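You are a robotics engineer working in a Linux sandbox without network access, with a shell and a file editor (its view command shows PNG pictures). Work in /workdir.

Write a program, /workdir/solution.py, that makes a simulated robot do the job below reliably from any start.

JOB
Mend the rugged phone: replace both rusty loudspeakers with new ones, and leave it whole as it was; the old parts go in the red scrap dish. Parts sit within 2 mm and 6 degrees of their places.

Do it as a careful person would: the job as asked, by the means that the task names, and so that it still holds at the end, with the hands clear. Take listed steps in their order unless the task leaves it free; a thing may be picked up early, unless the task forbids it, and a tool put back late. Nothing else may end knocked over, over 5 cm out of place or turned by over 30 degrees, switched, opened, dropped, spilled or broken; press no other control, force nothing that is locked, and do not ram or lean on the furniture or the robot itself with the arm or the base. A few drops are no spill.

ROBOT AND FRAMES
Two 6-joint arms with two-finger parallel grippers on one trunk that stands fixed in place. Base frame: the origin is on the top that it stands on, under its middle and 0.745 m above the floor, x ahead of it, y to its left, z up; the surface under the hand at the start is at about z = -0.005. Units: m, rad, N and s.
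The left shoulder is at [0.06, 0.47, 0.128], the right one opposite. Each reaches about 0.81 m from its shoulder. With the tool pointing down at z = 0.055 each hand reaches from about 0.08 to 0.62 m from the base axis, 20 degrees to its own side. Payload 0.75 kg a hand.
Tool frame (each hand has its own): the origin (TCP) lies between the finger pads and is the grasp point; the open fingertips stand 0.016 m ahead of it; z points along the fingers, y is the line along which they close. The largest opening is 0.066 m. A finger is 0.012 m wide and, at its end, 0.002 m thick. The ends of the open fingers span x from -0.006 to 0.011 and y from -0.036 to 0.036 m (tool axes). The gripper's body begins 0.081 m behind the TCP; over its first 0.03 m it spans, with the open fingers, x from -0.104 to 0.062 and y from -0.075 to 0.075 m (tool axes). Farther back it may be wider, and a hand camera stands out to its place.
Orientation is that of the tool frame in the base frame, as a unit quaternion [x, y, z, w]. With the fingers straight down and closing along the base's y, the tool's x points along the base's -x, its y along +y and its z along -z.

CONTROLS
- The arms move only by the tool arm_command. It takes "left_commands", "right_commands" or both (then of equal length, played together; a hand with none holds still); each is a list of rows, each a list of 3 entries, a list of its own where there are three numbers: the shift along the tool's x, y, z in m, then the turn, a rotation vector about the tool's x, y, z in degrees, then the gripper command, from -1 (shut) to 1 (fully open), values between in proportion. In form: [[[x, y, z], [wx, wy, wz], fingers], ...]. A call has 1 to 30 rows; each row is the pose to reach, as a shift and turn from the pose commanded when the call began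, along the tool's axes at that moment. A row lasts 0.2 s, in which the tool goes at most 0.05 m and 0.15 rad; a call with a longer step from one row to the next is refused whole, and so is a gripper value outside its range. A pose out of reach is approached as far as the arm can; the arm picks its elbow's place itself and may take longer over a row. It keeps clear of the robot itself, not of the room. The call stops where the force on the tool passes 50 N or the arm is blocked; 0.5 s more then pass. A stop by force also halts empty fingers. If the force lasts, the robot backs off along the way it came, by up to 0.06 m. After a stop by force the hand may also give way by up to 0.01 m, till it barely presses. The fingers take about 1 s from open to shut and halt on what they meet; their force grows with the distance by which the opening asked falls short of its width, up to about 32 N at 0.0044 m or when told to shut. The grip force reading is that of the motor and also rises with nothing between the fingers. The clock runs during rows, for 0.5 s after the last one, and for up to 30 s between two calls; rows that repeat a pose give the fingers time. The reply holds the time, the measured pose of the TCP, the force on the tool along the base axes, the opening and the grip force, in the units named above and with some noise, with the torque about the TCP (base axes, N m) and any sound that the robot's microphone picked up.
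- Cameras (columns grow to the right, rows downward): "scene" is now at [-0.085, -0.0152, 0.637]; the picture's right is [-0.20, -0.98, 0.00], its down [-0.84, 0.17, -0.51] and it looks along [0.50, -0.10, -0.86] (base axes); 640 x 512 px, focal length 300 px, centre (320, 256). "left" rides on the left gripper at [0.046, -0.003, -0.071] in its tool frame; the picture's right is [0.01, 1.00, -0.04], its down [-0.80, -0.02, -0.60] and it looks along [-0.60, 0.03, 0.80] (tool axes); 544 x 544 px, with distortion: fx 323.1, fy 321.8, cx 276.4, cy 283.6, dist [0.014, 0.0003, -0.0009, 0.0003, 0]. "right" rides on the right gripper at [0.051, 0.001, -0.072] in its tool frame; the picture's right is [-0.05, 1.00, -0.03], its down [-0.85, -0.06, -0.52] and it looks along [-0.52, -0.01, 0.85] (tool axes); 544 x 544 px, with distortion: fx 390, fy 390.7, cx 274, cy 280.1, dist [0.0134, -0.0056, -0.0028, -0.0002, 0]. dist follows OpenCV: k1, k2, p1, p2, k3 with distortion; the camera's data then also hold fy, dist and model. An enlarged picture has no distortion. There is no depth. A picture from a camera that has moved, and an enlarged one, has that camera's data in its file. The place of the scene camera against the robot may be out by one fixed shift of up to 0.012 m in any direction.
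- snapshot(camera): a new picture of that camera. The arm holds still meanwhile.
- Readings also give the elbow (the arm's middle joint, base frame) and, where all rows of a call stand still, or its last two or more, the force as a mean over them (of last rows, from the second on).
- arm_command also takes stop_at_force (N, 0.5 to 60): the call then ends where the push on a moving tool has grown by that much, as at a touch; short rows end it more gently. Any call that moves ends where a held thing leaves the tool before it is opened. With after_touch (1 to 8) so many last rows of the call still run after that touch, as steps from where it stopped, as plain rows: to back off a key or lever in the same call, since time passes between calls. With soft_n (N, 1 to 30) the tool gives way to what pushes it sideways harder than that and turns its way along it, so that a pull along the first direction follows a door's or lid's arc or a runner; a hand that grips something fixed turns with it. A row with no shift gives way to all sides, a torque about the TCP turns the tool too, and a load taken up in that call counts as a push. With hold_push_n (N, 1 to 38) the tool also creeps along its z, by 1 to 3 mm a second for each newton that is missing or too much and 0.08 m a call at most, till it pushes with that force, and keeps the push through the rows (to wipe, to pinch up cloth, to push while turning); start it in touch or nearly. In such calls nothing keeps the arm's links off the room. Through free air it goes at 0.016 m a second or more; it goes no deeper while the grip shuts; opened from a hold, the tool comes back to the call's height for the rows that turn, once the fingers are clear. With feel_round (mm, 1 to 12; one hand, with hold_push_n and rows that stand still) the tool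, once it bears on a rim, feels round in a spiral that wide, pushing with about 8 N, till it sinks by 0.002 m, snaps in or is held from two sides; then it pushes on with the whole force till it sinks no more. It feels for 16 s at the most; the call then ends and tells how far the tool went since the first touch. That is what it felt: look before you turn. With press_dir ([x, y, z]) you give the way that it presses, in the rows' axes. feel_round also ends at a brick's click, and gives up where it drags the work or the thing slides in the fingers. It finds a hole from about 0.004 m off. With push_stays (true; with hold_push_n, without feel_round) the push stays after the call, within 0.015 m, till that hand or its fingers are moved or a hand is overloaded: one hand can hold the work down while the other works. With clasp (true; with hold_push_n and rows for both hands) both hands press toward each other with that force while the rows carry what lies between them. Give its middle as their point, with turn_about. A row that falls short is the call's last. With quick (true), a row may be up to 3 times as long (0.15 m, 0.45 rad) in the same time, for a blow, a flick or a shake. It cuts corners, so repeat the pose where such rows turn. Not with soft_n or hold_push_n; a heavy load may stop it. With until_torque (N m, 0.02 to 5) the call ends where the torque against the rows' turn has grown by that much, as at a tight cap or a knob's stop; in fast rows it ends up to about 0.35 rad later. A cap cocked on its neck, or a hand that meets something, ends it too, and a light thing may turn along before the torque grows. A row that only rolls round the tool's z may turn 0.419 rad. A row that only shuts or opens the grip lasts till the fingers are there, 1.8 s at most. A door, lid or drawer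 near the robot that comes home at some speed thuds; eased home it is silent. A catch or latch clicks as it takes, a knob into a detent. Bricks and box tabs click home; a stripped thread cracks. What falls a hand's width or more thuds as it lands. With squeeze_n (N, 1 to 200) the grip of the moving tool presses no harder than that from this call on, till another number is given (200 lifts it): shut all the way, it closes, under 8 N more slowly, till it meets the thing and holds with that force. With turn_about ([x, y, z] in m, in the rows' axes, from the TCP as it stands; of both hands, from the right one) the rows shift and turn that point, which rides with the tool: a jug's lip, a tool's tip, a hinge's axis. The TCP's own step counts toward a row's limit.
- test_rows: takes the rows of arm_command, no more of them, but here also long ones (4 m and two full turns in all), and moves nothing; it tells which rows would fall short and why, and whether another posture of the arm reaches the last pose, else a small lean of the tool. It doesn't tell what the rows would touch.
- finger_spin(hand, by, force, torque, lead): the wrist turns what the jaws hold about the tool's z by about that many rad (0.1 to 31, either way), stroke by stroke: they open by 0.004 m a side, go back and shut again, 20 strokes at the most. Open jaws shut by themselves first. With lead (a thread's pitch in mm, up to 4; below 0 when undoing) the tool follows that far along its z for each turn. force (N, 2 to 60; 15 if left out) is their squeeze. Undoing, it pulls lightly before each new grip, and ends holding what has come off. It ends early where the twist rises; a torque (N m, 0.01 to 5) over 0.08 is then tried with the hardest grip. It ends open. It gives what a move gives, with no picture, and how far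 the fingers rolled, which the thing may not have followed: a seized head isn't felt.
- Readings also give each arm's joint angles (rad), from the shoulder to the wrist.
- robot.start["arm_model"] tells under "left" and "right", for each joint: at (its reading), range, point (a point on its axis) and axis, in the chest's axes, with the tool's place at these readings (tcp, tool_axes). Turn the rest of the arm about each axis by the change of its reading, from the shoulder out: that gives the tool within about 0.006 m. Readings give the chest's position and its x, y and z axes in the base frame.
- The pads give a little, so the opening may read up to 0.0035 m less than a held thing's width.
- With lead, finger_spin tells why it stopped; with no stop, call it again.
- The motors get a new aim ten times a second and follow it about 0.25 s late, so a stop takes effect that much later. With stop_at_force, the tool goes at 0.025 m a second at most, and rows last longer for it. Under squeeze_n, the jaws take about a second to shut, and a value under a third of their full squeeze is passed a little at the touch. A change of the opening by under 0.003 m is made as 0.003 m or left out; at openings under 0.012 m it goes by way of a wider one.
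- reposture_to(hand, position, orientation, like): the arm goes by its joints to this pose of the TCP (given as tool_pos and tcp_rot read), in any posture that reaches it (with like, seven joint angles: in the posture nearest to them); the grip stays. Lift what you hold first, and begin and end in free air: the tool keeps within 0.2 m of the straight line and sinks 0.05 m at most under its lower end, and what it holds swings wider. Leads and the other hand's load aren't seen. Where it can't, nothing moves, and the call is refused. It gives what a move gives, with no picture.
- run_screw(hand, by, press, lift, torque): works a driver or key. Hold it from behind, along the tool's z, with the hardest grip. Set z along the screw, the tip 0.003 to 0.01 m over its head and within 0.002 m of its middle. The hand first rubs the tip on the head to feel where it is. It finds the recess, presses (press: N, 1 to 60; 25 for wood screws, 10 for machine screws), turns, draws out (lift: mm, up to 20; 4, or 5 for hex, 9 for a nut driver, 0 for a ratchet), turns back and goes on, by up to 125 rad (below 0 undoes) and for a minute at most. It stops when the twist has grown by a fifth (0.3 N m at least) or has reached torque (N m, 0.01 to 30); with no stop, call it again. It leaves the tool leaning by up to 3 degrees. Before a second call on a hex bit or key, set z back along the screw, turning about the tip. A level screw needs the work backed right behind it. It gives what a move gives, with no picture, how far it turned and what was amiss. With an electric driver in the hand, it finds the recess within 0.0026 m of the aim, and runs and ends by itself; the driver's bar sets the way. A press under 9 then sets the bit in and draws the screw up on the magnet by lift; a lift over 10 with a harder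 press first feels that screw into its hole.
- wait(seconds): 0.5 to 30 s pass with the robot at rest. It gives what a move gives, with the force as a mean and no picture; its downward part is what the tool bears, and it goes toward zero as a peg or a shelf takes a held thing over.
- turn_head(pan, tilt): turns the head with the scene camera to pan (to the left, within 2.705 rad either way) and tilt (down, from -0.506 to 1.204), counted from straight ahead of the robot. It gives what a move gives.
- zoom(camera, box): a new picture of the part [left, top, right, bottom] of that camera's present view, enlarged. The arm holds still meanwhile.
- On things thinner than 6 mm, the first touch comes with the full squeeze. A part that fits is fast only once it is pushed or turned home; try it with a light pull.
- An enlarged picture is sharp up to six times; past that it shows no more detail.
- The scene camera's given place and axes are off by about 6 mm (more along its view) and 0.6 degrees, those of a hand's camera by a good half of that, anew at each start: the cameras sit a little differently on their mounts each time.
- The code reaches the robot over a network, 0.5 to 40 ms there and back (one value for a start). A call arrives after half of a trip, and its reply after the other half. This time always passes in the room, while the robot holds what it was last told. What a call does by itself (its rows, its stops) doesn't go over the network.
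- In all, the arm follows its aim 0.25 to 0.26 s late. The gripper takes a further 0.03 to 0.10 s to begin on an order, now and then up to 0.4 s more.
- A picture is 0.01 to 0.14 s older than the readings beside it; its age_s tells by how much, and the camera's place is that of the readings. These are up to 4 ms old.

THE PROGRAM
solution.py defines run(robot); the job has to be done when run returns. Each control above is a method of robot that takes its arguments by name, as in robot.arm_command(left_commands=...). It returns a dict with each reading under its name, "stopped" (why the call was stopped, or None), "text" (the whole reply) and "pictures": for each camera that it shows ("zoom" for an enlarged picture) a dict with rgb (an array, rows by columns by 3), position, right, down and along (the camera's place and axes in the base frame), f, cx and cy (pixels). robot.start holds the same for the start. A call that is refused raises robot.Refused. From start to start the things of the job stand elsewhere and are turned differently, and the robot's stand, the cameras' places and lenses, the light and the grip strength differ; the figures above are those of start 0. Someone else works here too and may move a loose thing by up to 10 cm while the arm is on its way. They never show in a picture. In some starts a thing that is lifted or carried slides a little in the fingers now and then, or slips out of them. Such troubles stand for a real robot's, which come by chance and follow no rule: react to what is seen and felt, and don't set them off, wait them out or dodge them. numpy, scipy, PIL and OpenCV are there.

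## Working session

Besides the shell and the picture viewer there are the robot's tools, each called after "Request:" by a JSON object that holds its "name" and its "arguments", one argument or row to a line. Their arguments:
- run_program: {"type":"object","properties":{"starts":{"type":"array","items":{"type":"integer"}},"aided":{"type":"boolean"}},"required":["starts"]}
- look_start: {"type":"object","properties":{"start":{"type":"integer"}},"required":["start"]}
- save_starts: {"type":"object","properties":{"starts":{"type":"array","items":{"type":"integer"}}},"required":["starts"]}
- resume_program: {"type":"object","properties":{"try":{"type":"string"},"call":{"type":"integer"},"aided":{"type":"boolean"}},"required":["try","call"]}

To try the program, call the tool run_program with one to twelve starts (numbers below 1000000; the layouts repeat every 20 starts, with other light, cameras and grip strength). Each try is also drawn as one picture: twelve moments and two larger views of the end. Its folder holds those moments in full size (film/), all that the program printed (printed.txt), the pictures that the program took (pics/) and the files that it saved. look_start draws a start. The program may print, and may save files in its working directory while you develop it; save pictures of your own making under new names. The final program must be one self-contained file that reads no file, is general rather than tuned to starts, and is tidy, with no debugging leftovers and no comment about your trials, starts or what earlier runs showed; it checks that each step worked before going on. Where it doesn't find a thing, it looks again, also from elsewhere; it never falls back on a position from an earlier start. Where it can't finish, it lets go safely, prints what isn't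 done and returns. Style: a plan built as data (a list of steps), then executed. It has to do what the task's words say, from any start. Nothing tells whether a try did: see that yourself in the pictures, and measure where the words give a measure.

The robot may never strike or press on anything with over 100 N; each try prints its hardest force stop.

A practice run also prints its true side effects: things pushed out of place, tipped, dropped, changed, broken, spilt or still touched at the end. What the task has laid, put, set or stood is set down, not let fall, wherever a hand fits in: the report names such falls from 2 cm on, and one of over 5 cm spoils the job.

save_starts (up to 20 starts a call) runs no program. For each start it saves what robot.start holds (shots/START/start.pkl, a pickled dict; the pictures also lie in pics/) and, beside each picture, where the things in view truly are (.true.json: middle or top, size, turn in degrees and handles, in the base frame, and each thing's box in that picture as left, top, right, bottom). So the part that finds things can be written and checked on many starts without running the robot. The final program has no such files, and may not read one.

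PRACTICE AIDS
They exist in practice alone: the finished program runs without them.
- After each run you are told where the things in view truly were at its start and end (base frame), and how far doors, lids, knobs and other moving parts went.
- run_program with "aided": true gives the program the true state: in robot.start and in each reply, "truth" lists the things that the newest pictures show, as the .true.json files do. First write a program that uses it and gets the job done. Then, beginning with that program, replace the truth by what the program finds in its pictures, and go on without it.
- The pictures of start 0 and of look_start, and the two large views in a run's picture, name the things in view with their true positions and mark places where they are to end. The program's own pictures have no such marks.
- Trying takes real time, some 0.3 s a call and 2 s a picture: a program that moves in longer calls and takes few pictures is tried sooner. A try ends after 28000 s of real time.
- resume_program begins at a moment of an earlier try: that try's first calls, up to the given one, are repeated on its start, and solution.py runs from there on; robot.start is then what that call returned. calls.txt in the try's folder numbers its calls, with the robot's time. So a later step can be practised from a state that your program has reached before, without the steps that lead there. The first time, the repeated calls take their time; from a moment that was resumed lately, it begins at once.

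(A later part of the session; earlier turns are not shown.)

```bash
cd /workdir && cat src/f_* && sed -n 1,260p src/g_*
```

```text
# -------------------------------------------------------------- scene camera

class Scene:
    """Finds things and free room on the bench, with the arms out of the way."""

    MIDDLE = nudge(280, 70)

    def __init__(self, link):
        self.camera, self.overview = Camera(link, "scene"), None
        link.call("turn_head", pan=0.05, tilt=1.1)

    def refresh(self):
        self.overview = self.camera.snapshot()

    def close_up(self, T, radius, others):
        """An enlarged view of so many millimetres round a pose, without some other things."""
        point = apply(inverse(self.overview.pose), T[:3, 3])
        size = np.array(self.overview.clear.shape[::-1])
        half = np.minimum(radius * MM * self.overview.focal[0] / point[2] * size / size[1], size / 2)
        middle = np.clip(self.overview.project(point), half, size - half)
        view = self.camera.zoom(np.r_[middle - half, middle + half].tolist())
        for other in others:
            view.hide(other.corners(other.seen))
        return view

    def sightings(self, thing, others):
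        """Close-ups with a likely pose of a thing: where it was, ever farther off, and then toppled."""
        near = thing.shape.half[0] * 0.7 + 60
        areas = [(nudge(x, y), 130) for y, x in product((-110, 110, -330, 330), (170, 390))]
        if thing.pose is not None:
            yield self.close_up(thing.pose, near, others), levelled(thing.pose)
            areas.append((nudge(*thing.pose[:2, 3] / MM), 90))
            areas.sort(key=lambda area: distance(area[0], thing.pose))
        views = {}
        for posture in thing.postures():
            for k, (middle, radius) in enumerate(areas if thing.small else [(self.MIDDLE, 450)]):
                views[k] = views.get(k) or self.close_up(middle, radius, others)
                for guess in thing.candidates(views[k], middle, radius, *posture):
                    yield self.close_up(guess, near, others), guess

    def ground(self, T, level):
        """Slide a pose along the line of sight to a height; also give the ratio of distances."""
        eye = self.overview.pose[:3, 3]
        ratio = (level * MM - eye[2]) / (T[2, 3] - eye[2])
        return levelled(pose(T[:3, :3], eye + ratio * (T[:3, 3] - eye))), ratio

    def room(self, things):
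        """A function that tells for points how many millimetres of plain top lie round them."""
        cell, half = 2.5, np.array([110, 240])
        plan, shown = self.overview.plan(inverse(self.overview.pose) @ self.MIDDLE, half, cell * MM)
        shade = np.log(cv2.GaussianBlur(plan, (0, 0), 1) + 20)
        steps = np.linalg.norm(np.gradient(shade, axis=(0, 1)), axis=(0, 3))
        plain = (shown & (steps < 0.05) & (plan.max(2) > 0.5 * np.median(plan))).astype(np.uint8)
        cells = lambda points: np.round(apply(inverse(self.MIDDLE), points)[..., :2] / MM / cell
                                        + half).astype(np.int32)
        for thing in things:
            cv2.fillConvexPoly(plain, cv2.convexHull(cells(thing.corners(thing.seen))), 0)
        plain[[0, -1]] = plain[:, [0, -1]] = 0
        clearance = cv2.distanceTransform(plain, cv2.DIST_L2, 5).T * cell
        return lambda points: clearance[tuple(np.clip(cells(points), 0, 2 * half).T)]


# ------------------------------------------------------------------- the job

SEATS = ((-47, 0, SEAT_Z, 0), (21, 0, SEAT_Z, 180))  # the contacts face the battery between them
PAD_GIVE = 0.001
LEANS = (0, 8, 16, 24, 32)
PULLING = ((30, 15), (24, 5), (16, -10))  # leans and places on the cover that leave the other hand room
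TIPPING = (-35, 47)  # the hand's lean before and after it tips a loudspeaker over
TRIES = 14

Way = namedtuple("Way", "strain arm grip goal")  # grip: heading and lean; goal: an index


class Job:
    """The steps of the repair.  Each looks first, and returns True once its aim is met."""

    def __init__(self, robot):
        self.link = Link(robot)
        self.arms = [Arm(self.link, side) for side in ("left", "right")]
        self.scene = None
        self.phone, self.cover = Thing("phone", PHONE), Thing("cover", COVER)
        self.dish = Thing("scrap dish", DISH)
        self.rusty = [Thing("rusty loudspeaker", RUSTY, *RUSTY_TOPPLED) for _ in SEATS]
        self.new = [Thing("new loudspeaker", NEW, *NEW_TOPPLED) for _ in SEATS]
        self.parts = [self.phone, self.cover, *self.rusty, *self.new]
        self.sized = False  # the parts' size has been felt
        self.pressed = set()

    def latched(self):
        """Whether the cover is fast: it pops as it comes off, and snaps as it goes home."""
        return self.link.heard.rfind("snap") >= self.link.heard.rfind("pop")

    def holder_of(self, thing):
        return next((arm for arm in self.arms if arm.load is thing), None)

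    # Finding things

    def resize(self, scale):
        for part in self.parts:
            part.scale = scale

    def survey(self, *things):
        """Clear the view, and find things that are needed."""
        for arm in self.arms:
            arm.park()
        self.scene.refresh()
        for thing in things:
            if not self.find(thing):
                raise Setback(f"the {thing.name} is nowhere to be seen")

    def find(self, thing):
        """Look for a thing unless it is in a hand; tell whether its place is known."""
        if self.holder_of(thing):
            return True
        best, found, shape = SURE, None, thing.shapes[0]
        for view, guess in self.sightings(thing):
            T, agreement = thing.recognise(view, guess, 35, range(-30, 31, 6), thing.shape.plain)
            if agreement > best and abs(T[2, 3]) < 0.12:
                best, found, shape = agreement, T, thing.shape
                if best > 0.85 or not shape.plain:
                    break
        thing.shape = shape
        if found is not None:
            self.note(thing, found)
        elif thing is not self.phone:  # the hands keep clear of where the phone stood
            thing.seen = None
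        return found is not None

    def sightings(self, thing):
        """Views with a likely pose of a thing: from the scene camera, then from the hands."""
        others = [other for other in self.others(thing) if other is self.cover or other.name == thing.name]
        yield from self.scene.sightings(thing, others)
        middle = Scene.MIDDLE if thing.pose is None else nudge(*thing.pose[:2, 3] / MM)
        for arm in self.arms:
            view = arm.peer(middle)
            for other in others:
                view.hide(other.corners(other.seen, 2.2 if other.small else 1))
            for posture in thing.postures():
                for guess in thing.candidates(view, middle, 120, *posture):
                    yield view, guess

    def note(self, thing, T):
        """Keep a pose that was found, at the height of what the thing lies on."""
        phone = self.phone
        if thing is self.dish:
            thing.seen, ratio = self.scene.ground(T, 0)
            thing.scale *= ratio
        elif thing is phone:
            thing.seen = self.scene.ground(T, 0)[0]
        elif thing is self.cover and self.latched():
            thing.level = SEAT_Z * thing.scale
            thing.seen, ratio = self.scene.ground(T, thing.level)
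            phone.pose = phone.seen = raised(thing.seen, -thing.level)
            if not self.sized:
                self.resize(thing.scale * ratio)
        else:
            for half, level in ((COVER.half, SEAT_Z), (PHONE.half, 12), (np.inf, 2)):
                thing.level = level * thing.scale
                thing.seen = self.scene.ground(T, thing.level)[0]
                if (np.abs(difference(phone.seen, thing.seen)[:2]) < half * thing.scale).all():
                    break
        thing.pose, thing.slopes = thing.seen, np.abs(T[2, :2])

    def others(self, thing):
        return [other for other in self.parts + [self.dish] if other.seen is not None and other is not thing]

    def relay_places(self, thing):
        """Free poses, at one spot that both arms reach."""
        room, needed = self.scene.room(self.others(thing)), 38 + thing.shapes[0].half[0]

        def cost(T):
            reach = max(np.linalg.norm((T[:3, 3] - arm.chain.shoulder)[:2]) for arm in self.arms)
            return (max(0, needed - room(T[:3, 3])) + max(0, reach - 0.53) * 400
                    + max(0, 0.19 - np.hypot(*T[:2, 3])) * 400 + distance(T, self.phone.seen) * 30)

        spot = min((nudge(x, y) for x, y in product(range(150, 360, 5), range(-90, 91, 5))), key=cost)
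        return [spot @ nudge(about_z=heading) for heading in range(0, 360, 20)]

    def side_place(self, arm, extent=(-40, 40), leans=()):
        """A pose for the load on the arm's own side, with room so far along it and for these leans."""
        room, side = self.scene.room(self.others(arm.load)), np.sign(arm.chain.shoulder[1])
        spine = np.outer(np.linspace(*extent, 9), (MM, 0, 0))
        grips = [arm.grip] + [stance(0, lean) for lean in leans]

        def cost(T):
            needed = 62 + max(0, T[0, 3] / MM - 330)  # the leaflet stands at the back
            lacking = np.maximum(0, needed - room(apply(T, spine)))
            strain = max(arm.chain.strain(T @ grip) for grip in grips)
            return (lacking.max() + lacking[4] + max(0, 50 - self.phone.gap(apply(T, spine)).min())
                    + 30 * distance(T, self.phone.seen) + 3 * strain)

        foot = nudge(*arm.chain.shoulder[:2] / MM)
        return min((foot @ nudge(about_z=-side * bearing) @ nudge(reach, about_z=heading)
                    for bearing, reach, heading
                    in product(range(0, 70, 3), range(200, 380, 15), range(0, 360, 20))), key=cost)

    # Carrying

    def crowding(self, thing, start, heading):
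        """By how many millimetres other things are in the way of the fingers."""
        half = thing.width(heading) / 2 + 0.008
        fingers = apply(start @ nudge(about_z=heading), list(product((-0.005, 0.005), (-half, half), [0])))
        return sum(np.clip(7 - other.gap(fingers).min(), 0, 14) for other in self.others(thing)
                   if other.gap(start[:3, 3]) > 0)

    def easiest(self, thing, start, goals):
        """The Way to take a thing from a pose, or else from the hand it is in, to one of some goals."""
        carrier, ways = self.holder_of(thing), []
        if start is None:
            ways = [Way(carrier.chain.strain(goal @ carrier.grip), carrier, None, k)
                    for k, goal in enumerate(goals)]
        else:
            for heading, lean in product((0, 180, 90, 270) if thing.small else (0, 180), LEANS):
                grip, crosswise = thing.grip(heading, lean), heading % 180 // 90
                bother = (self.crowding(thing, start, heading) + (5 + thing.level / 5) * crosswise
                          + 20 * max(0, thing.slopes[1 - crosswise] - 0.25) * (start is thing.seen))
                for arm in self.arms:
                    strain = arm.chain.strain(start @ grip) + bother + 3 * thing.misses.count((arm, heading))
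                    ways += [Way(strain + arm.chain.strain(goal @ grip), arm, (heading, lean), k)
                             for k, goal in enumerate(goals)]
        return min(ways, key=lambda way: way.strain)

    def fetch(self, thing, target, places):
        """Get a thing into a hand that can take it to one of these places on the target.

        Gives that place; or None, if the thing was only laid down on the way.
        """
        goals, carrier = [target.seen @ place for place in places], self.holder_of(thing)
        if carrier and target is self.phone and thing.shape.plain:
            return self.turn_face_up(carrier)
        start = None if carrier else thing.seen
        way, stop = self.easiest(thing, start, goals), None
        if carrier and target is self.phone and not carrier.holds_true():
            way = way._replace(strain=np.inf)
        for relay in self.relay_places(thing) if thing.small or not carrier else [self.side_place(carrier)]:
            first = self.easiest(thing, start, [relay])
            strain = (20 if carrier else 2.5) + first.strain + self.easiest(thing, relay, goals).strain
            if strain < way.strain:
                way, stop = first._replace(strain=strain), relay
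        if way.strain == np.inf:
            raise Setback(f"the {thing.name} or its place is out of reach")
        if not carrier:
            self.pick_up(way.arm, thing, *way.grip)
        if stop is not None:
            return self.lay_down(way.arm, stop)
        return places[way.goal] if carrier else self.fetch(thing, target, places)

    def pick_up(self, arm, thing, heading, lean):
        arm.grasp(thing, heading, lean)
        self.pressed.discard(thing)
        thing.seen = None
        arm.rise(12, 3)
        if not arm.holds():
            raise Setback(f"the {thing.name} slipped out of the fingers")
        arm.look()

    def crossing(self, arm, goal):
        """How high the fingertips must be to carry their load to a pose."""
        way = np.linspace(arm.tip()[:3, 3], goal[:3, 3], 30)
        over_phone = self.phone.gap(way).min() < 30 + 2 * arm.load.shapes[0].half[0]
        return (48 if over_phone else 30) + (0 if arm.load.small else 12) + arm.grip[2, 3] / MM

    def set_out(self, arm, goal):
        """Start toward a pose, keeping a small load off other things; give the height for the rest."""
        room, ends = self.scene.room(self.others(arm.load)), np.array([arm.tip(), goal])

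        def cost(spot):
            ways = np.linspace(spot, ends[:, :3, 3], 25)
            clutter = np.clip(1 - room(ways.reshape(-1, 3)) / 25, 0, 1).reshape(-1, 2)
            return (np.linalg.norm(ways[-1] - spot, axis=1) @ (1 + 6 * clutter.mean(0)) + 0.2 * clutter[0, 0]
                    + sum(arm.chain.strain(pose(end[:3, :3], spot)) for end in ends) / 100)

        if arm.load.small and distance(*ends) > 0.04:
            x, y, z = ends[:, :3, 3].T
            spots = product(np.linspace(0.15, x.max(), 15), np.linspace(*y, 15), [z.min()])
            spot = min(map(np.array, spots), key=cost)
            height = self.crossing(arm, pose(position=spot))
            for end in ends if cost(spot) < np.inf else []:
                arm.travel(pose(end[:3, :3], (*spot[:2], arm.mat + height * MM)), height)
        return self.crossing(arm, goal)

    def lay_down(self, arm, place):
        """Carry the load to a free place on the bench and set it down."""
        place = arm.upright(place)
        place[2, 3] = arm.mat
        goal = raised(place @ arm.grip, 14)
        arm.travel(goal, self.set_out(arm, goal))
        self.set_down(arm)

    def set_down(self, arm):
        thing = arm.load
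        arm.lower(60)
        thing.pose = arm.tip() @ inverse(arm.hold)
        arm.release(min(OPEN, arm.read("width") + 0.012))
        arm.rise(20)

    def turn_face_up(self, arm):
        """Take a toppled loudspeaker to a free place, and tip it over until its grille is on top."""
        speaker, place = arm.load, self.side_place(arm, (-80, 110), TIPPING)
        self.lay_down(arm, place)
        for _ in range(3):
            self.survey(speaker)
            heading = 180 if abs(difference(place, speaker.seen)[5]) > 90 else 0
            arm.fingers(OPEN)
            arm.hover(speaker, speaker.grip(heading, 0))
            if not speaker.shape.plain:
                break
            lean = TIPPING[0] if speaker.shape.height < 10 else -8  # from its side it falls over sooner
            self.pick_up(arm, speaker, heading, lean)
            arm.move(raised(arm.tip(), 8) @ nudge(about_y=lean - TIPPING[1]))
            self.set_down(arm)
            speaker.pose = place

    # Steps

    def get_ready(self):
        """Look at the bench, and find each hand's fingertips in its camera."""
        self.scene = Scene(self.link)
        for arm in self.arms:
            arm.fingers(OPEN)
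            for heading in (0, -30, 30):
```

```bash
cd /workdir && sed -n 260,520p src/g_*; cat dev/tail.py; cat tr
```

```text
            for heading in (0, -30, 30):
                arm.travel(arm.home @ nudge(20, -70 * np.sign(arm.home[1, 3]), about_z=heading))
                if arm.calibrate():
                    break
            else:
                raise Setback(f"the {arm.side} fingers are not clear in their camera")
        self.survey(self.cover, self.dish, *self.new)
        return True

    def open_phone(self):
        """Pull the cover off and lay it aside."""
        phone, cover = self.phone, self.cover
        self.survey(cover)
        arm = self.holder_of(cover)
        if not arm and not self.latched() and distance(cover.seen, phone.seen) > 0.11:
            self.survey(phone)
            for speaker, seat in zip(self.rusty, SEATS):
                speaker.pose = speaker.seen = phone.seen @ phone.place(*seat)
            return True
        arm = arm or self.pull_off_cover()
        self.lay_down(arm, self.side_place(arm))
        return False

    def pull_off_cover(self):
        """Lift the cover, with the other hand holding the phone down if need be; give the arm."""
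        cover = self.cover

        def cost(way):
            arm, heading, (lean, along) = way
            near_end = cover.seen @ cover.place(heading=heading) @ cover.place(-JAW_X)
            return (arm.chain.strain(cover.seen @ cover.grip(heading, lean, along)) - along / 20
                    + 20 * distance(arm.home, near_end))

        arm, heading, grip = min(product(self.arms, (0, 180), PULLING), key=cost)
        arm.grasp(cover, heading, *grip)
        if not self.pull(arm, 5):
            helper = self.arms[arm is self.arms[0]]
            self.pin(helper, heading + 180)
            if not self.pull(arm, 44):
                raise Setback("the cover does not come off")
            self.unpin(helper)
        cover.seen = None
        arm.rise(20, 4)
        if arm.holds():
            self.resize((arm.read("width") + PAD_GIVE) / (2 * COVER.half[1] * MM))
            self.sized = True
        arm.look()
        return arm

    def pull(self, arm, newtons):
        """Pull upward ever harder until the cover is heard to come free."""
        joints, height = arm.joints(), arm.tip()[2, 3]
        for force in np.arange(1, newtons + 1, 2):
            if not self.latched() or arm.tip()[2, 3] > height + 0.006:
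                break
            arm.send([arm.strained(joints, force * UP)] * 2)
        if self.latched():
            arm.send([arm.chain.order(joints)] * 2)
        return not self.latched()

    def pin(self, arm, heading):
        """Hold the phone down by a jaw of its holder, leaning away from the other hand."""
        cover = self.cover
        top = cover.place(heading=heading) @ cover.place(-JAW_X - 1.2, 0, JAW_Z - SEAT_Z)
        jaw = min((top @ stance(swing, 30, swing + roll) for swing, roll in product((0, -25, 25), (-45, 45))),
                  key=lambda place: arm.chain.strain(cover.seen @ place) + 2 * abs(place[1, 2]))
        arm.fingers(OPEN)
        arm.hover(cover, jaw, 50)
        arm.align(cover, jaw, 1.5, above=18)  # the fingers shut clear of the cover
        arm.fingers(0)
        arm.lower(30)
        arm.press(20)

    def unpin(self, arm):
        arm.relax()
        arm.rise(6)
        arm.move(arm.tip() @ nudge(20, 0, -70))
        arm.park()

    def next_of(self, speakers, done, goal):
        """The loudspeaker to deal with next: one that is in a hand, or the nearest to a goal."""
        loose = [speaker for speaker in speakers if speaker not in done]
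        if not loose:
            raise Setback("a loudspeaker is nowhere to be seen")
        return min(loose, key=lambda speaker: 0 if self.holder_of(speaker) else distance(speaker.seen, goal))

    def scrap(self, count):
        """Take a rusty loudspeaker to the dish, until so many lie in it."""
        dish = self.dish
        self.survey(self.phone, dish)
        speakers = list(filter(self.find, self.rusty))
        scrapped = [speaker for speaker in speakers
                    if speaker.seen is not None and dish.gap(speaker.seen[:3, 3]) < -10]
        if len(scrapped) >= count:
            return True
        speaker = self.next_of(speakers, scrapped, dish.seen)
        places = [dish.place(heading=heading) @ dish.place(x, 0, 3)
                  for heading, x in product(range(0, 360, 90), (-17, 17))]
        for other in scrapped:
            gaps = [distance(dish.seen @ place, other.seen) for place in places]
            places = [place for place, gap in zip(places, gaps) if gap > max(gaps) - MM]
        place = self.fetch(speaker, dish, places)
        if place is not None:
            arm = self.holder_of(speaker)
            mat = arm.mat
            arm.hover(dish, place @ arm.grip, 32, self.set_out(arm, dish.seen @ place @ arm.grip))
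            goal = dish.pose @ place
            goal[2, 3] = mat + 0.016
            arm.move(goal @ arm.grip, 8)
            self.set_down(arm)
        return False

    def fit_speaker(self, count):
        """Put a new loudspeaker in a free seat and press it home, until so many are fitted."""
        phone = self.phone
        self.survey(phone)
        speakers = list(filter(self.find, self.new))
        fitted = {seat: speaker for seat, speaker in product(SEATS, self.pressed.intersection(speakers))
                  if (self.seat_error(speaker, phone.place(*seat))[[0, 1, 5]] < (3.5, 3.5, 6)).all()}
        if len(fitted) >= count:
            return True
        seat = phone.place(*next(seat for seat in SEATS if seat not in fitted))
        self.mount(self.next_of(speakers, fitted.values(), phone.seen @ seat), seat, 14)
        return False

    def close_phone(self):
        """Put the cover back and press it until it snaps home."""
        self.survey(self.cover)
        if self.latched():
            return True
        self.survey(self.phone)
        self.mount(self.cover, self.phone.place(z=SEAT_Z), 40)
        return False

    def seat_error(self, thing, seat):
        return np.abs(difference(self.phone.pose @ seat, thing.pose))

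    def mount(self, thing, seat, newtons):
        """Bring a thing one stage nearer to being fast in its seat."""
        if self.fetch(thing, self.phone, [seat]) is not None:
            arm = self.holder_of(thing)
            aside = 0 if thing.small else -55 * np.sign(self.phone.seen[0, 1])  # the cover hides the phone
            place = seat @ nudge(y=aside) @ arm.hold
            arm.hover(self.phone, place, 24, self.set_out(arm, self.phone.seen @ place))
            self.insert(arm, seat)
            self.press_home(arm, thing, seat, newtons)

    def insert(self, arm, seat):
        """Lower the load into its seat from just over it, until it is seen to be down."""
        phone, thing = self.phone, arm.load
        seated = (1.5, 1.5, 1.4, 3, 5, 4) if thing.small else (1.2, 0.9, 2.3, 2, 2, 0.8)

        def over(height):
            return phone.pose @ raised(seat, height) @ arm.hold

        for aside in (0,) if thing.small else (0.3, 0):
            arm.move(pose(position=aside * (arm.tip() - over(12))[:3, 3]) @ over(12), 8)
            arm.locate(phone)
        for _ in range(4):
            arm.move(over(4.5), 3)
            for _ in range(3):
                arm.settle(over(4.5), 0.45, 1.1)
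                arm.locate(phone)
                if distance(over(4.5), arm.tip()) < 0.7 * MM:
                    break
            arm.lower(20, 1.5)
            for _ in range(4):
                arm.locate(phone)
                thing.pose, thing.level = arm.tip() @ inverse(arm.hold), seat[2, 3] / MM
                if (self.seat_error(thing, seat) < seated).all() or self.latched():
                    return arm.release(min(OPEN, arm.read("width") + 0.010))
                arm.slide(over(0))
            arm.relax()
            arm.rise(3)
        raise Setback(f"the {thing.name} does not go into its seat")

    def press_home(self, arm, thing, seat, newtons):
        """Press on a seated thing with the shut fingers, and see that it sits right."""
        heading = 0 if arm.grip[0, 0] < 0 else 180
        tops = [thing.place(z=thing.shape.height) @ stance(heading, lean) for lean in LEANS]
        arm.rise(16)
        arm.fingers(OPEN)
        arm.align(thing, min(tops, key=lambda top: arm.chain.strain(thing.pose @ top)), 2.5, above=6)
        arm.fingers(0)
        arm.lower(18)
        arm.press(newtons, until=self.latched)
        if thing is self.cover:
            arm.rock(32, until=self.latched)
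        arm.relax()
        arm.rise(12)
        arm.fingers(OPEN)
        if not (self.sits_right(arm, thing, seat) if thing.small else self.latched()):
            raise Setback(f"the {thing.name} does not sit right")
        self.pressed.add(thing)

    def sits_right(self, arm, speaker, seat):
        view = arm.look()
        arm.locate(speaker, view)
        view.hide(speaker.corners(speaker.pose))
        arm.locate(self.phone, view)
        return (self.seat_error(speaker, seat) < (1.5, 1.5, 1, 3.5, 6, 4)).all()

    # Setbacks

    def recover(self):
        """Take the strain off the arms, lift the hands clear, and lay down what they hold badly."""
        for arm in self.arms:
            if arm.load and not arm.holds():
                arm.load.pose, arm.load = arm.tip() @ inverse(arm.hold), None
            elif arm.load is self.cover and self.latched():
                arm.release()
        for arm in self.arms:
            if not arm.parked():
                arm.relax()
                arm.rise(10)
        for arm in self.arms:
            if arm.load and arm.askew:
                self.stand_down(arm)

    def stand_down(self, arm):
        """Set down what a hand still holds, and take the hand away."""
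        if arm.load:
            self.lay_down(arm, self.side_place(arm))
        arm.park()


def attempt(action, *arguments):
    """Give what an action gives, or tell of its setback and give None."""
    try:
        return action(*arguments)
    except (Setback, np.linalg.LinAlgError, cv2.error) as setback:
        print(f"Setback: {setback}.")
        return None


def run(robot):
    job = Job(robot)
    plan = [
        ("find the phone, the dish and the new loudspeakers", job.get_ready),
        ("take the cover off", job.open_phone),
        ("put the first rusty loudspeaker in the dish", job.scrap, 1),
        ("put the second rusty loudspeaker in the dish", job.scrap, 2),
        ("fit the first new loudspeaker", job.fit_speaker, 1),
        ("fit the second new loudspeaker", job.fit_speaker, 2),
        ("put the cover back", job.close_phone),
    ]
    for number, (_, step, *arguments) in enumerate(plan):
        for _ in range(TRIES):
            done = attempt(step, *arguments)
            if done:
                break
            if done is None:
                attempt(job.recover)
        else:
            for arm in job.arms:
                attempt(job.stand_down, arm)
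            print("Not done: " + "; ".join(entry[0] for entry in plan[number:]) + ".")
            return
    print("The phone is mended.")


# ---- dev logging
import pickle, traceback, time as _time
np.set_printoptions(precision=1,suppress=True,linewidth=250)
_LOG=[]; _TR=[]; _state={'setbacks':0}
def _tr(*a): _TR.append(f'{len(_LOG)-1} '+' '.join(str(x) for x in a))
def _slim(r):
    d={k:v for k,v in r.items() if k!='pictures'}
    d['pictures']={c:{**{k:v for k,v in p.items() if k!='rgb'},'jpg':cv2.imencode('.jpg',np.ascontiguousarray(p['rgb'][...,::-1]),[1,96,cv2.IMWRITE_JPEG_SAMPLING_FACTOR,0x111111])[1]} for c,p in r['pictures'].items()}
    return d
_call=Link.call
def _c(self,control,**kw):
    r=_call(self,control,**kw); _LOG.append((control,kw,_slim(r)))
    ex=[l for l in r['text'].split('\n') if l.startswith('heard') or 'short' in l]
    if ex or r['stopped']: _tr('!!',ex,r['stopped'] or '')
    return r
Link.call=_c
_vi=View.__init__
def _v(self,c,p): _vi(self,c,p); self.idx=len(_LOG)-1
View.__init__=_v
_MEAS=[]; _m=Thing.measure
def _mm(self,view,guess,span,*a,**kw):
    T,q=_m(self,view,guess,span,*a,**kw); sh=[k for k,v in globals().items() if v is self.shapes[0]][0]+str(self.shapes.index(self.shape) or '')
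    _MEAS.append(dict(idx=view.idx,rust=view.camera.rust,shape=sh,scale=self.scale,cam=view.pose.copy(),guess=guess.copy(),T=T.copy(),q=q,span=span,a=a,kw=kw,clear=np.packbits(view.clear)))
    _tr('    '+'mc'['effort' in kw]+'%d'%(len(_MEAS)-1),_LOG[view.idx][1].get('camera'),sh,round(q,2),difference(guess,T)); return T,q
Thing.measure=_mm
def _wrap(cls,name,post=None,pre=False):
    f=getattr(cls,name)
    def g(self,*a,**kw):
        n=len(_LOG)
        if pre: _tr('==' if pre==2 else '-',name,*[getattr(x,'side',None) or getattr(x,'name',None) or (x if np.isscalar(x) else '') for x in a])
        r=f(self,*a,**kw)
        if post: _tr('  ',name,post(self,n,r,*a))
        return r
    setattr(cls,name,g)
def _zf(s,n,r,*a): return ' '.join(f"{l[2][s.side+'_tool_pos'][2]*1e3:.1f}/{l[2][s.side+'_ft_force'][2]:.0f}" for l in _LOG[n:])
STEPS='get_ready open_phone scrap fit_speaker close_phone'.split()
for n_ in STEPS: _wrap(Job,n_,pre=2)
for n_ in 'pick_up lay_down insert press_home pin turn_face_up'.split(): _wrap(Job,n_,pre=1)
_wrap(Arm,'lower',_zf); _wrap(Arm,'press',_zf); _wrap(Arm,'slide',_zf); _wrap(Arm,'peer',pre=1); _wrap(Job,'pull',lambda s,n,r,a,f:f'{r} '+_zf(a,n,r))
_wrap(Arm,'settle',lambda s,n,r,g,*a:f'{len(_LOG)-n} {(s.tip()-g)[:3,3]*1e3} {difference(g,s.tip())[3:]}')
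_wrap(Arm,'grasp',lambda s,n,r,t,h,l,*a:f"w {s.read('width')} of {2*t.shape.half[1]*t.scale:.1f} hold {difference(s.grip,s.hold)} head {h} lean {l} q {s.joints()}")
_wrap(Arm,'calibrate',lambda s,n,r:f'{r} {s.mount[:3,3]*1e3}')
_wrap(Job,'resize',lambda s,n,r,k:round(float(k),4))
_wrap(Job,'seat_error',lambda s,n,r,t,seat:difference(s.phone.pose@seat,t.pose))
class _Abort(BaseException): pass
_si=Setback.__init__
def _s(self,*a):
    _si(self,*a); _tr('SETBACK',*a); _state['setbacks']+=1
    if _state['setbacks']>MAX_SETBACKS: _tr([f.name for f in traceback.extract_stack(limit=9) if f.name!='g']); raise _Abort()
Setback.__init__=_s
import io
_STATES={}; RESUME=None; experiment=None
class _P(pickle.Pickler):
    def persistent_id(self,o):
        if isinstance(o,Shape) and not o.plain: return [k for k,v in globals().items() if v is o][0]
        if isinstance(o,(type,type(pose))) and globals().get(o.__name__) is o: return o.__name__
        if o is _state.get('robot'): return 'robot'
        if isinstance(o,View): return 'none'
class _U(pickle.Unpickler):
    def persistent_load(self,k): return _state['robot'] if k=='robot' else globals().get(k)
def _keep(name):
    f=getattr(Job,name)
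    def g(self,*a):
        if _state.get('skip'):
            if _state['skip'][0]!=(name,a): return True
            old=_U(io.BytesIO(_state.pop('skip')[1])).load()
            for o,n in [(old,self)]+list(zip(old.arms,self.arms))+list(zip(old.parts+[old.dish],self.parts+[self.dish])):
                for k,v in n.__dict__.items(): o.__dict__.setdefault(k,v)
            self.__dict__=old.__dict__
            if experiment: experiment(self); raise _Done()
        self.link.readings={k:v for k,v in self.link.readings.items() if k!='pictures'}
        b=io.BytesIO(); _P(b).dump(self); _STATES[len(_LOG)-1]=((name,a),b.getvalue())
        return f(self,*a)
    setattr(Job,name,g)
for n_ in STEPS: _keep(n_)
class _Done(BaseException): pass
_run=run
def run(robot):
    _state['robot']=robot
    if RESUME:
        S=pickle.load(open(f'/workdir/runs/{RESUME[0]}/states.pkl','rb')); _state['skip']=S[RESUME[1]]
        robot.start.update({**S['start'],**robot.start}); _LOG.extend([('old',{},{'pictures':{}})]*RESUME[1])
    _STATES['start']={k:v for k,v in robot.start.items() if k!='pictures'}
    _LOG.append(('start',{},_slim(robot.start)))
    try: _run(robot)
    except _Abort: print('aborted')
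    except _Done: pass
    finally:
        for n,o in (('log',_LOG),('meas',_MEAS),('states',_STATES)): pickle.dump(o,open(n+'.pkl','wb'))
        open('trace.txt','w').write('\n'.join(_TR)+'\n')
#!/bin/bash
# tr RUN START [from-pattern] : compact trace
f=$(ls -d /workdir/runs/$(printf %03d $1)_start$2)/trace.txt
sed -n "/${3:-.}/,\$p" $f | sed 's/ bias .*//; s/  */ /g; s/\[ /[/; s/-0\. /0 /g; s/0\. /0 /g' | cut -c1-${W:-170}
```

Request:
{"name": "run_program", "arguments": {
  "starts": [131,115,123,127,118,132,133,134],
  "aided": true
}}

```text
start 131: the program ran to its end; ended at 545 s after 521 calls; force stops 0; side effects: none; picture: runs/049_start131/film.png
truly, at the start (base frame, m): clamped rugged phone middle [0.395, -0.008, 0.02], turned -74.0 degrees; new loudspeaker middle [0.351, -0.137, 0.015], turned -100.0 degrees; new loudspeaker middle [0.277, -0.13, 0.015], turned -91.0 degrees; phone back cover middle [0.395, -0.008, 0.036], turned -74.0 degrees; red scrap dish top [0.319, -0.207, 0.008], turned 159.0 degrees; red scrap dish middle [0.319, -0.207, 0.012], turned 159.0 degrees; phone job board middle [0.332, 0.006, 0.004], turned -95.0 degrees; rugged phone leaflet middle [0.609, -0.081, 0.129], turned -97.0 degrees
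truly, at the end (base frame, m): clamped rugged phone middle [0.394, -0.007, 0.02], turned -74.0 degrees; phone back cover middle [0.394, -0.007, 0.036], turned -74.0 degrees; rusty loudspeaker middle [0.316, -0.22, 0.012], turned -111.0 degrees; rusty loudspeaker middle [0.329, -0.188, 0.012], turned 69.0 degrees; red scrap dish top [0.319, -0.207, 0.008], turned 159.0 degrees; lead box middle [0.152, -0.633, 0.008], turned -10.0 degrees; red scrap dish middle [0.319, -0.207, 0.012], turned 159.0 degrees; wrapped phone middle [0.319, -0.723, 0.006], turned 17.0 degrees; teal mailer left inner wall middle [0.109, -0.728, -0.001], turned to 0.0 degrees (shut 90.0, open 0.0); teal mailer left back ear middle [0.185, -0.805, -0.001], turned to 0.0 degrees (shut 90.0, open 0.0); teal mailer left lid wing middle [0.271, -0.822, -0.001], turned to 0.0 degrees (shut 90.0, open 0.0)
truly, parts that move: teal mailer left inner wall turns from 90 (shut) to 0 (open) degrees: 0 at the start, 0 to 0 on the way, 0 at the end; teal mailer left wall top turns from 90 (shut) to 0 (open) degrees: 0 at the start, 0 to 0 on the way, 0 at the end; teal mailer left outer wall turns from 90 (shut) to 0 (open) degrees: -0 at the start, -0 to -0 on the way, -0 at the end; teal mailer left lid wing turns from 90 (shut) to 0 (open) degrees: 0 at the start, 0 to 0 on the way, 0 at the end; teal mailer left front ear turns from 90 (shut) to 0 (open) degrees: -0 at the start, -0 to -0 on the way, -0 at the end; teal mailer left back ear turns from 90 (shut) to 0 (open) degrees: 0 at the start, 0 to 0 on the way, 0 at the end
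Setback: the cover is not where it was.
The phone is mended.

start 115: the program ran to its end; ended at 531 s after 514 calls; force stops 0; side effects: none; picture: runs/049_start115/film.png
truly, at the start (base frame, m): clamped rugged phone middle [0.238, 0.164, 0.014], turned -106.0 degrees; new loudspeaker middle [0.28, -0.091, 0.01], turned 91.0 degrees; new loudspeaker middle [0.205, -0.099, 0.01], turned 100.0 degrees; phone back cover middle [0.238, 0.164, 0.029], turned -106.0 degrees; red scrap dish top [0.2, -0.204, 0.003], turned 47.0 degrees; phone job board middle [0.234, 0.045, 0.0], turned -84.0 degrees; rugged phone leaflet middle [0.483, 0.113, 0.116], turned -84.0 degrees; red scrap dish middle [0.2, -0.204, 0.007], turned 47.0 degrees
truly, at the end (base frame, m): clamped rugged phone middle [0.238, 0.164, 0.014], turned -106.0 degrees; phone back cover middle [0.238, 0.164, 0.029], turned -106.0 degrees; rusty loudspeaker middle [0.208, -0.213, 0.007], turned -43.0 degrees; rusty loudspeaker middle [0.185, -0.191, 0.007], turned 137.0 degrees; red scrap dish top [0.2, -0.204, 0.003], turned 47.0 degrees; lead box middle [0.139, -0.652, 0.016], turned 8.0 degrees; wrapped phone middle [0.304, -0.689, 0.002], turned 4.0 degrees; red scrap dish middle [0.2, -0.204, 0.007], turned 47.0 degrees; teal mailer left inner wall middle [0.14, -0.74, -0.006], turned to 0.0 degrees (shut 90.0, open 0.0); teal mailer left wall top middle [0.143, -0.771, -0.006], turned to 0.0 degrees (shut 90.0, open 0.0); teal mailer left back ear middle [0.23, -0.8, -0.006], turned to 0.0 degrees (shut 90.0, open 0.0); teal mailer left lid wing middle [0.318, -0.799, -0.006], turned to 0.0 degrees (shut 90.0, open 0.0); teal mailer left outer wall middle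 [0.147, -0.802, -0.006], turned to -0.0 degrees (shut 90.0, open 0.0); rugged phone leaflet middle [0.483, 0.113, 0.116], turned -84.0 degrees; phone job board middle [0.234, 0.045, 0.0], turned -84.0 degrees
truly, parts that move: teal mailer left inner wall turns from 90 (shut) to 0 (open) degrees: 0 at the start, 0 to 0 on the way, 0 at the end; teal mailer left wall top turns from 90 (shut) to 0 (open) degrees: 0 at the start, 0 to 0 on the way, 0 at the end; teal mailer left back ear turns from 90 (shut) to 0 (open) degrees: 0 at the start, 0 to 0 on the way, 0 at the end; teal mailer left lid wing turns from 90 (shut) to 0 (open) degrees: 0 at the start, 0 to 0 on the way, 0 at the end; teal mailer left outer wall turns from 90 (shut) to 0 (open) degrees: -0 at the start, -0 to -0 on the way, -0 at the end
Setback: the cover does not sit right.
The phone is mended.

start 123: the program ran to its end; ended at 545 s after 542 calls; force stops 0; side effects: none; picture: runs/049_start123/film.png
truly, at the start (base frame, m): clamped rugged phone middle [0.259, 0.112, 0.018], turned -71.0 degrees; new loudspeaker middle [0.288, -0.026, 0.013], turned -81.0 degrees; new loudspeaker middle [0.221, -0.043, 0.013], turned -72.0 degrees; phone back cover middle [0.259, 0.112, 0.032], turned -71.0 degrees; red scrap dish top [0.269, -0.135, 0.007], turned -124.0 degrees; red scrap dish middle [0.269, -0.135, 0.011], turned -124.0 degrees; phone job board middle [0.228, 0.093, 0.003], turned -76.0 degrees; rugged phone leaflet middle [0.492, 0.094, 0.121], turned -82.0 degrees
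truly, at the end (base frame, m): clamped rugged phone middle [0.259, 0.112, 0.018], turned -71.0 degrees; phone back cover middle [0.259, 0.112, 0.032], turned -71.0 degrees; rusty loudspeaker middle [0.288, -0.146, 0.011], turned 145.0 degrees; rusty loudspeaker middle [0.255, -0.123, 0.011], turned 146.0 degrees; red scrap dish top [0.269, -0.135, 0.007], turned -124.0 degrees; lead box middle [0.211, -0.607, 0.041], turned -76.0 degrees; wrapped phone middle [0.32, -0.647, 0.006], turned 55.0 degrees; teal mailer left inner wall middle [0.179, -0.696, -0.002], turned to 0.0 degrees (shut 90.0, open 0.0); teal mailer left wall top middle [0.183, -0.726, -0.002], turned to 0.0 degrees (shut 90.0, open 0.0); teal mailer left back ear middle [0.271, -0.753, -0.002], turned to 0.0 degrees (shut 90.0, open 0.0); teal mailer left lid wing middle [0.358, -0.749, -0.002], turned to 0.0 degrees (shut 90.0, open 0.0); teal mailer left outer wall middle [0.187, -0.757, -0.002], turned to -0.0 degrees (shut 90.0, open 0.0); red scrap dish middle [0.269, -0.135, 0.011], turned -124.0 degrees; teal mailer left front ear middle [0.106, -0.776, -0.002], turned to -0.0 degrees (shut 90.0, open 0.0); phone job board middle [0.228, 0.093, 0.003], turned -76.0 degrees; teal mailer back wall middle [0.288, -0.864, -0.002], turned to -0.0 degrees (shut 90.0, open 0.0)
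truly, parts that move: teal mailer left inner wall turns from 90 (shut) to 0 (open) degrees: 0 at the start, 0 to 0 on the way, 0 at the end; teal mailer left wall top turns from 90 (shut) to 0 (open) degrees: 0 at the start, 0 to 0 on the way, 0 at the end; teal mailer left back ear turns from 90 (shut) to 0 (open) degrees: 0 at the start, 0 to 0 on the way, 0 at the end; teal mailer left lid wing turns from 90 (shut) to 0 (open) degrees: 0 at the start, 0 to 0 on the way, 0 at the end; teal mailer left outer wall turns from 90 (shut) to 0 (open) degrees: -0 at the start, -0 to -0 on the way, -0 at the end; teal mailer left front ear turns from 90 (shut) to 0 (open) degrees: -0 at the start, -0 to -0 on the way, -0 at the end; teal mailer back wall turns from 90 (shut) to 0 (open) degrees: -0 at the start, -0 to -0 on the way, -0 at the end
Setback: the cover is not where it was.
The phone is mended.

start 127: the program ran to its end; ended at 541 s after 527 calls; force stops 0; side effects: none; picture: runs/049_start127/film.png
truly, at the start (base frame, m): clamped rugged phone middle [0.357, 0.058, 0.019], turned -98.0 degrees; new loudspeaker middle [0.342, -0.122, 0.015], turned 92.0 degrees; new loudspeaker middle [0.267, -0.126, 0.015], turned 97.0 degrees; phone back cover middle [0.357, 0.058, 0.034], turned -98.0 degrees; red scrap dish top [0.32, -0.227, 0.008], turned 178.0 degrees; red scrap dish middle [0.32, -0.227, 0.012], turned 178.0 degrees; phone job board middle [0.303, 0.017, 0.004], turned -87.0 degrees; rugged phone leaflet middle [0.563, 0.072, 0.125], turned -84.0 degrees
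truly, at the end (base frame, m): clamped rugged phone middle [0.357, 0.058, 0.019], turned -98.0 degrees; phone back cover middle [0.357, 0.058, 0.034], turned -98.0 degrees; rusty loudspeaker middle [0.321, -0.244, 0.011], turned -92.0 degrees; rusty loudspeaker middle [0.324, -0.212, 0.011], turned 87.0 degrees; red scrap dish top [0.32, -0.227, 0.008], turned 178.0 degrees; lead box middle [0.155, -0.671, 0.007], turned 6.0 degrees; red scrap dish middle [0.32, -0.227, 0.012], turned 178.0 degrees; wrapped phone middle [0.343, -0.748, 0.005], turned 16.0 degrees; teal mailer left inner wall middle [0.195, -0.758, -0.002], turned to 0.0 degrees (shut 90.0, open 0.0); teal mailer left wall top middle [0.198, -0.789, -0.002], turned to 0.0 degrees (shut 90.0, open 0.0); teal mailer left back ear middle [0.284, -0.82, -0.002], turned to 0.0 degrees (shut 90.0, open 0.0); teal mailer left outer wall middle [0.2, -0.82, -0.002], turned to -0.0 degrees (shut 90.0, open 0.0); teal mailer left lid wing middle [0.371, -0.822, -0.002], turned to 0.0 degrees (shut 90.0, open 0.0)
truly, parts that move: teal mailer left inner wall turns from 90 (shut) to 0 (open) degrees: 0 at the start, 0 to 0 on the way, 0 at the end; teal mailer left outer wall turns from 90 (shut) to 0 (open) degrees: -0 at the start, -0 to -0 on the way, -0 at the end; teal mailer left back ear turns from 90 (shut) to 0 (open) degrees: 0 at the start, 0 to 0 on the way, 0 at the end; teal mailer left lid wing turns from 90 (shut) to 0 (open) degrees: 0 at the start, 0 to 0 on the way, 0 at the end; teal mailer left front ear turns from 90 (shut) to 0 (open) degrees: -0 at the start, -0 to -0 on the way, -0 at the end; teal mailer left wall top turns from 90 (shut) to 0 (open) degrees: 0 at the start, 0 to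 0 on the way, 0 at the end
Setback: stopped in row 10 (right hand): the held thing left the tool; the commanded pose is now the measured one.
Setback: stopped in row 6 (right hand): the held thing left the tool; the commanded pose is now the measured one.
The phone is mended.

start 118: the program ran to its end; ended at 464 s after 455 calls; force stops 0; side effects: none; picture: runs/049_start118/film.png
truly, at the start (base frame, m): clamped rugged phone middle [0.294, 0.124, 0.021], turned -99.0 degrees; new loudspeaker middle [0.295, -0.105, 0.016], turned -99.0 degrees; new loudspeaker middle [0.218, -0.1, 0.016], turned -90.0 degrees; phone back cover middle [0.294, 0.124, 0.037], turned -99.0 degrees; red scrap dish top [0.3, -0.212, 0.009], turned 176.0 degrees; rugged phone leaflet middle [0.544, 0.138, 0.121], turned -99.0 degrees; red scrap dish middle [0.3, -0.212, 0.013], turned 176.0 degrees; phone job board middle [0.273, 0.042, 0.005], turned -94.0 degrees
truly, at the end (base frame, m): clamped rugged phone middle [0.294, 0.125, 0.021], turned -99.0 degrees; phone back cover middle [0.294, 0.125, 0.037], turned -99.0 degrees; rusty loudspeaker middle [0.3, -0.231, 0.013], turned -94.0 degrees; rusty loudspeaker middle [0.301, -0.2, 0.013], turned 86.0 degrees; red scrap dish top [0.3, -0.212, 0.009], turned 176.0 degrees; wrapped phone middle [0.228, -0.648, 0.007], turned -18.0 degrees; red scrap dish middle [0.3, -0.212, 0.013], turned 176.0 degrees; lead box middle [0.063, -0.642, 0.009], turned -4.0 degrees; teal mailer left inner wall middle [0.052, -0.697, -0.001], turned to 0.0 degrees (shut 90.0, open 0.0); teal mailer left lid wing middle [0.213, -0.792, -0.001], turned to 0.0 degrees (shut 90.0, open 0.0); teal mailer left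 back ear middle [0.128, -0.774, -0.001], turned to 0.0 degrees (shut 90.0, open 0.0); teal mailer left wall top middle [0.049, -0.728, -0.001], turned to 0.0 degrees (shut 90.0, open 0.0); teal mailer left outer wall middle [0.045, -0.759, -0.001], turned to -0.0 degrees (shut 90.0, open 0.0); rugged phone leaflet middle [0.544, 0.138, 0.121], turned -99.0 degrees; teal mailer left front ear middle [-0.038, -0.758, -0.001], turned to -0.0 degrees (shut 90.0, open 0.0); phone job board middle [0.273, 0.042, 0.005], turned -94.0 degrees
truly, parts that move: teal mailer left inner wall turns from 90 (shut) to 0 (open) degrees: 0 at the start, 0 to 0 on the way, 0 at the end; teal mailer left wall top turns from 90 (shut) to 0 (open) degrees: 0 at the start, 0 to 0 on the way, 0 at the end; teal mailer left back ear turns from 90 (shut) to 0 (open) degrees: 0 at the start, 0 to 0 on the way, 0 at the end; teal mailer left lid wing turns from 90 (shut) to 0 (open) degrees: 0 at the start, 0 to 0 on the way, 0 at the end; teal mailer left outer wall turns from 90 (shut) to 0 (open) degrees: -0 at the start, -0 to -0 on the way, -0 at the end; teal mailer left front ear turns from 90 (shut) to 0 (open) degrees: -0 at the start, -0 to -0 on the way, -0 at the end
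The phone is mended.

start 132: the program ran to its end; ended at 475 s after 453 calls; force stops 0; side effects: none; picture: runs/049_start132/film.png
truly, at the start (base frame, m): clamped rugged phone middle [0.349, 0.028, 0.014], turned -110.0 degrees; new loudspeaker middle [0.298, -0.109, 0.008], turned 174.0 degrees; new loudspeaker middle [0.242, -0.092, 0.008], turned -82.0 degrees; phone back cover middle [0.349, 0.028, 0.029], turned -110.0 degrees; red scrap dish top [0.275, -0.182, 0.001], turned 86.0 degrees; phone job board middle [0.291, 0.023, -0.003], turned -94.0 degrees; red scrap dish middle [0.275, -0.182, 0.004], turned 86.0 degrees; rugged phone leaflet middle [0.556, 0.03, 0.122], turned -98.0 degrees
truly, at the end (base frame, m): clamped rugged phone middle [0.349, 0.028, 0.014], turned -110.0 degrees; phone back cover middle [0.349, 0.028, 0.029], turned -110.0 degrees; rusty loudspeaker middle [0.274, -0.197, 0.005], turned -94.0 degrees; rusty loudspeaker middle [0.278, -0.164, 0.005], turned 85.0 degrees; red scrap dish top [0.275, -0.182, 0.001], turned 86.0 degrees; wrapped phone middle [0.198, -0.709, -0.001], turned -67.0 degrees; red scrap dish middle [0.275, -0.182, 0.004], turned 86.0 degrees; lead box middle [-0.005, -0.654, 0.014], turned 12.0 degrees; teal mailer left inner wall middle [0.01, -0.738, -0.008], turned to 0.0 degrees (shut 90.0, open 0.0); teal mailer left lid wing middle [0.169, -0.838, -0.008], turned to 0.0 degrees (shut 90.0, open 0.0)
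truly, parts that move: teal mailer left inner wall turns from 90 (shut) to 0 (open) degrees: 0 at the start, 0 to 0 on the way, 0 at the end; teal mailer left lid wing turns from 90 (shut) to 0 (open) degrees: 0 at the start, 0 to 0 on the way, 0 at the end; teal mailer left back ear turns from 90 (shut) to 0 (open) degrees: 0 at the start, 0 to 0 on the way, 0 at the end; teal mailer left outer wall turns from 90 (shut) to 0 (open) degrees: -0 at the start, -0 to -0 on the way, -0 at the end
Setback: the new loudspeaker is not where it was.
The phone is mended.

start 133: the program ran to its end; ended at 422 s after 416 calls; force stops 0; side effects: none; picture: runs/049_start133/film.png
truly, at the start (base frame, m): clamped rugged phone middle [0.292, 0.141, 0.014], turned -53.0 degrees; new loudspeaker middle [0.293, -0.046, 0.009], turned -103.0 degrees; new loudspeaker middle [0.22, -0.036, 0.009], turned -94.0 degrees; phone back cover middle [0.292, 0.141, 0.029], turned -53.0 degrees; red scrap dish top [0.233, -0.128, 0.002], turned -162.0 degrees; rugged phone leaflet middle [0.526, -0.041, 0.118], turned -102.0 degrees; red scrap dish middle [0.233, -0.128, 0.007], turned -162.0 degrees; phone job board middle [0.281, 0.095, -0.001], turned -98.0 degrees
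truly, at the end (base frame, m): clamped rugged phone middle [0.292, 0.141, 0.014], turned -53.0 degrees; phone back cover middle [0.292, 0.141, 0.029], turned -53.0 degrees; rusty loudspeaker middle [0.237, -0.144, 0.006], turned -72.0 degrees; rusty loudspeaker middle [0.227, -0.11, 0.006], turned 108.0 degrees; red scrap dish top [0.233, -0.128, 0.002], turned -162.0 degrees; wrapped phone middle [0.123, -0.684, 0.001], turned -14.0 degrees; lead box middle [-0.023, -0.597, 0.002], turned -10.0 degrees; red scrap dish middle [0.233, -0.128, 0.007], turned -162.0 degrees; teal mailer left lid wing middle [0.101, -0.793, -0.007], turned to 0.0 degrees (shut 90.0, open 0.0); phone job board middle [0.281, 0.095, -0.001], turned -98.0 degrees; teal mailer left inner wall middle [-0.049, -0.681, -0.007], turned to 0.0 degrees (shut 90.0, open 0.0); teal mailer left back ear middle [0.018, -0.766, -0.007], turned to 0.0 degrees (shut 90.0, open 0.0); teal mailer left wall top middle [-0.056, -0.712, -0.007], turned to 0.0 degrees (shut 90.0, open 0.0); teal mailer left outer wall middle [-0.062, -0.742, -0.007], turned to -0.0 degrees (shut 90.0, open 0.0)
truly, parts that move: teal mailer left lid wing turns from 90 (shut) to 0 (open) degrees: 0 at the start, 0 to 0 on the way, 0 at the end; teal mailer left inner wall turns from 90 (shut) to 0 (open) degrees: 0 at the start, 0 to 0 on the way, 0 at the end; teal mailer left back ear turns from 90 (shut) to 0 (open) degrees: 0 at the start, 0 to 0 on the way, 0 at the end; teal mailer left wall top turns from 90 (shut) to 0 (open) degrees: 0 at the start, 0 to 0 on the way, 0 at the end; teal mailer left outer wall turns from 90 (shut) to 0 (open) degrees: -0 at the start, -0 to -0 on the way, -0 at the end
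The phone is mended.

start 134: the program ran to its end; ended at 412 s after 408 calls; force stops 0; side effects: none; picture: runs/049_start134/film.png
truly, at the start (base frame, m): clamped rugged phone middle [0.348, 0.007, 0.014], turned -89.0 degrees; new loudspeaker middle [0.346, -0.113, 0.009], turned -86.0 degrees; new loudspeaker middle [0.276, -0.124, 0.009], turned -77.0 degrees; phone back cover middle [0.348, 0.007, 0.029], turned -89.0 degrees; red scrap dish top [0.297, -0.222, 0.002], turned 37.0 degrees; red scrap dish middle [0.297, -0.222, 0.006], turned 37.0 degrees; phone job board middle [0.297, 0.014, -0.002], turned -81.0 degrees; rugged phone leaflet middle [0.551, 0.027, 0.117], turned -87.0 degrees
truly, at the end (base frame, m): clamped rugged phone middle [0.348, 0.007, 0.014], turned -89.0 degrees; phone back cover middle [0.348, 0.007, 0.029], turned -89.0 degrees; rusty loudspeaker middle [0.289, -0.23, 0.006], turned -144.0 degrees; rusty loudspeaker middle [0.31, -0.213, 0.006], turned 36.0 degrees; red scrap dish top [0.297, -0.222, 0.002], turned 37.0 degrees; lead box middle [0.218, -0.671, 0.001], turned -5.0 degrees; red scrap dish middle [0.297, -0.222, 0.006], turned 37.0 degrees; wrapped phone middle [0.389, -0.706, 0.0], turned -11.0 degrees; teal mailer left inner wall middle [0.189, -0.772, -0.007], turned to 0.0 degrees (shut 90.0, open 0.0); teal mailer left wall top middle [0.191, -0.803, -0.007], turned to 0.0 degrees (shut 90.0, open 0.0); teal mailer left back ear middle [0.276, -0.836, -0.007], turned to 0.0 degrees (shut 90.0, open 0.0); teal mailer left outer wall middle [0.193, -0.834, -0.007], turned to -0.0 degrees (shut 90.0, open 0.0); teal mailer left lid wing middle [0.364, -0.839, -0.007],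 turned to 0.0 degrees (shut 90.0, open 0.0); teal mailer left front ear middle [0.11, -0.847, -0.007], turned to -0.0 degrees (shut 90.0, open 0.0)
truly, parts that move: teal mailer left inner wall turns from 90 (shut) to 0 (open) degrees: 0 at the start, 0 to 0 on the way, 0 at the end; teal mailer left back ear turns from 90 (shut) to 0 (open) degrees: 0 at the start, 0 to 0 on the way, 0 at the end; teal mailer left outer wall turns from 90 (shut) to 0 (open) degrees: -0 at the start, -0 to -0 on the way, -0 at the end; teal mailer left lid wing turns from 90 (shut) to 0 (open) degrees: 0 at the start, 0 to 0 on the way, 0 at the end; teal mailer left wall top turns from 90 (shut) to 0 (open) degrees: 0 at the start, 0 to 0 on the way, 0 at the end; teal mailer left front ear turns from 90 (shut) to 0 (open) degrees: -0 at the start, -0 to -0 on the way, -0 at the end
The phone is mended.
```

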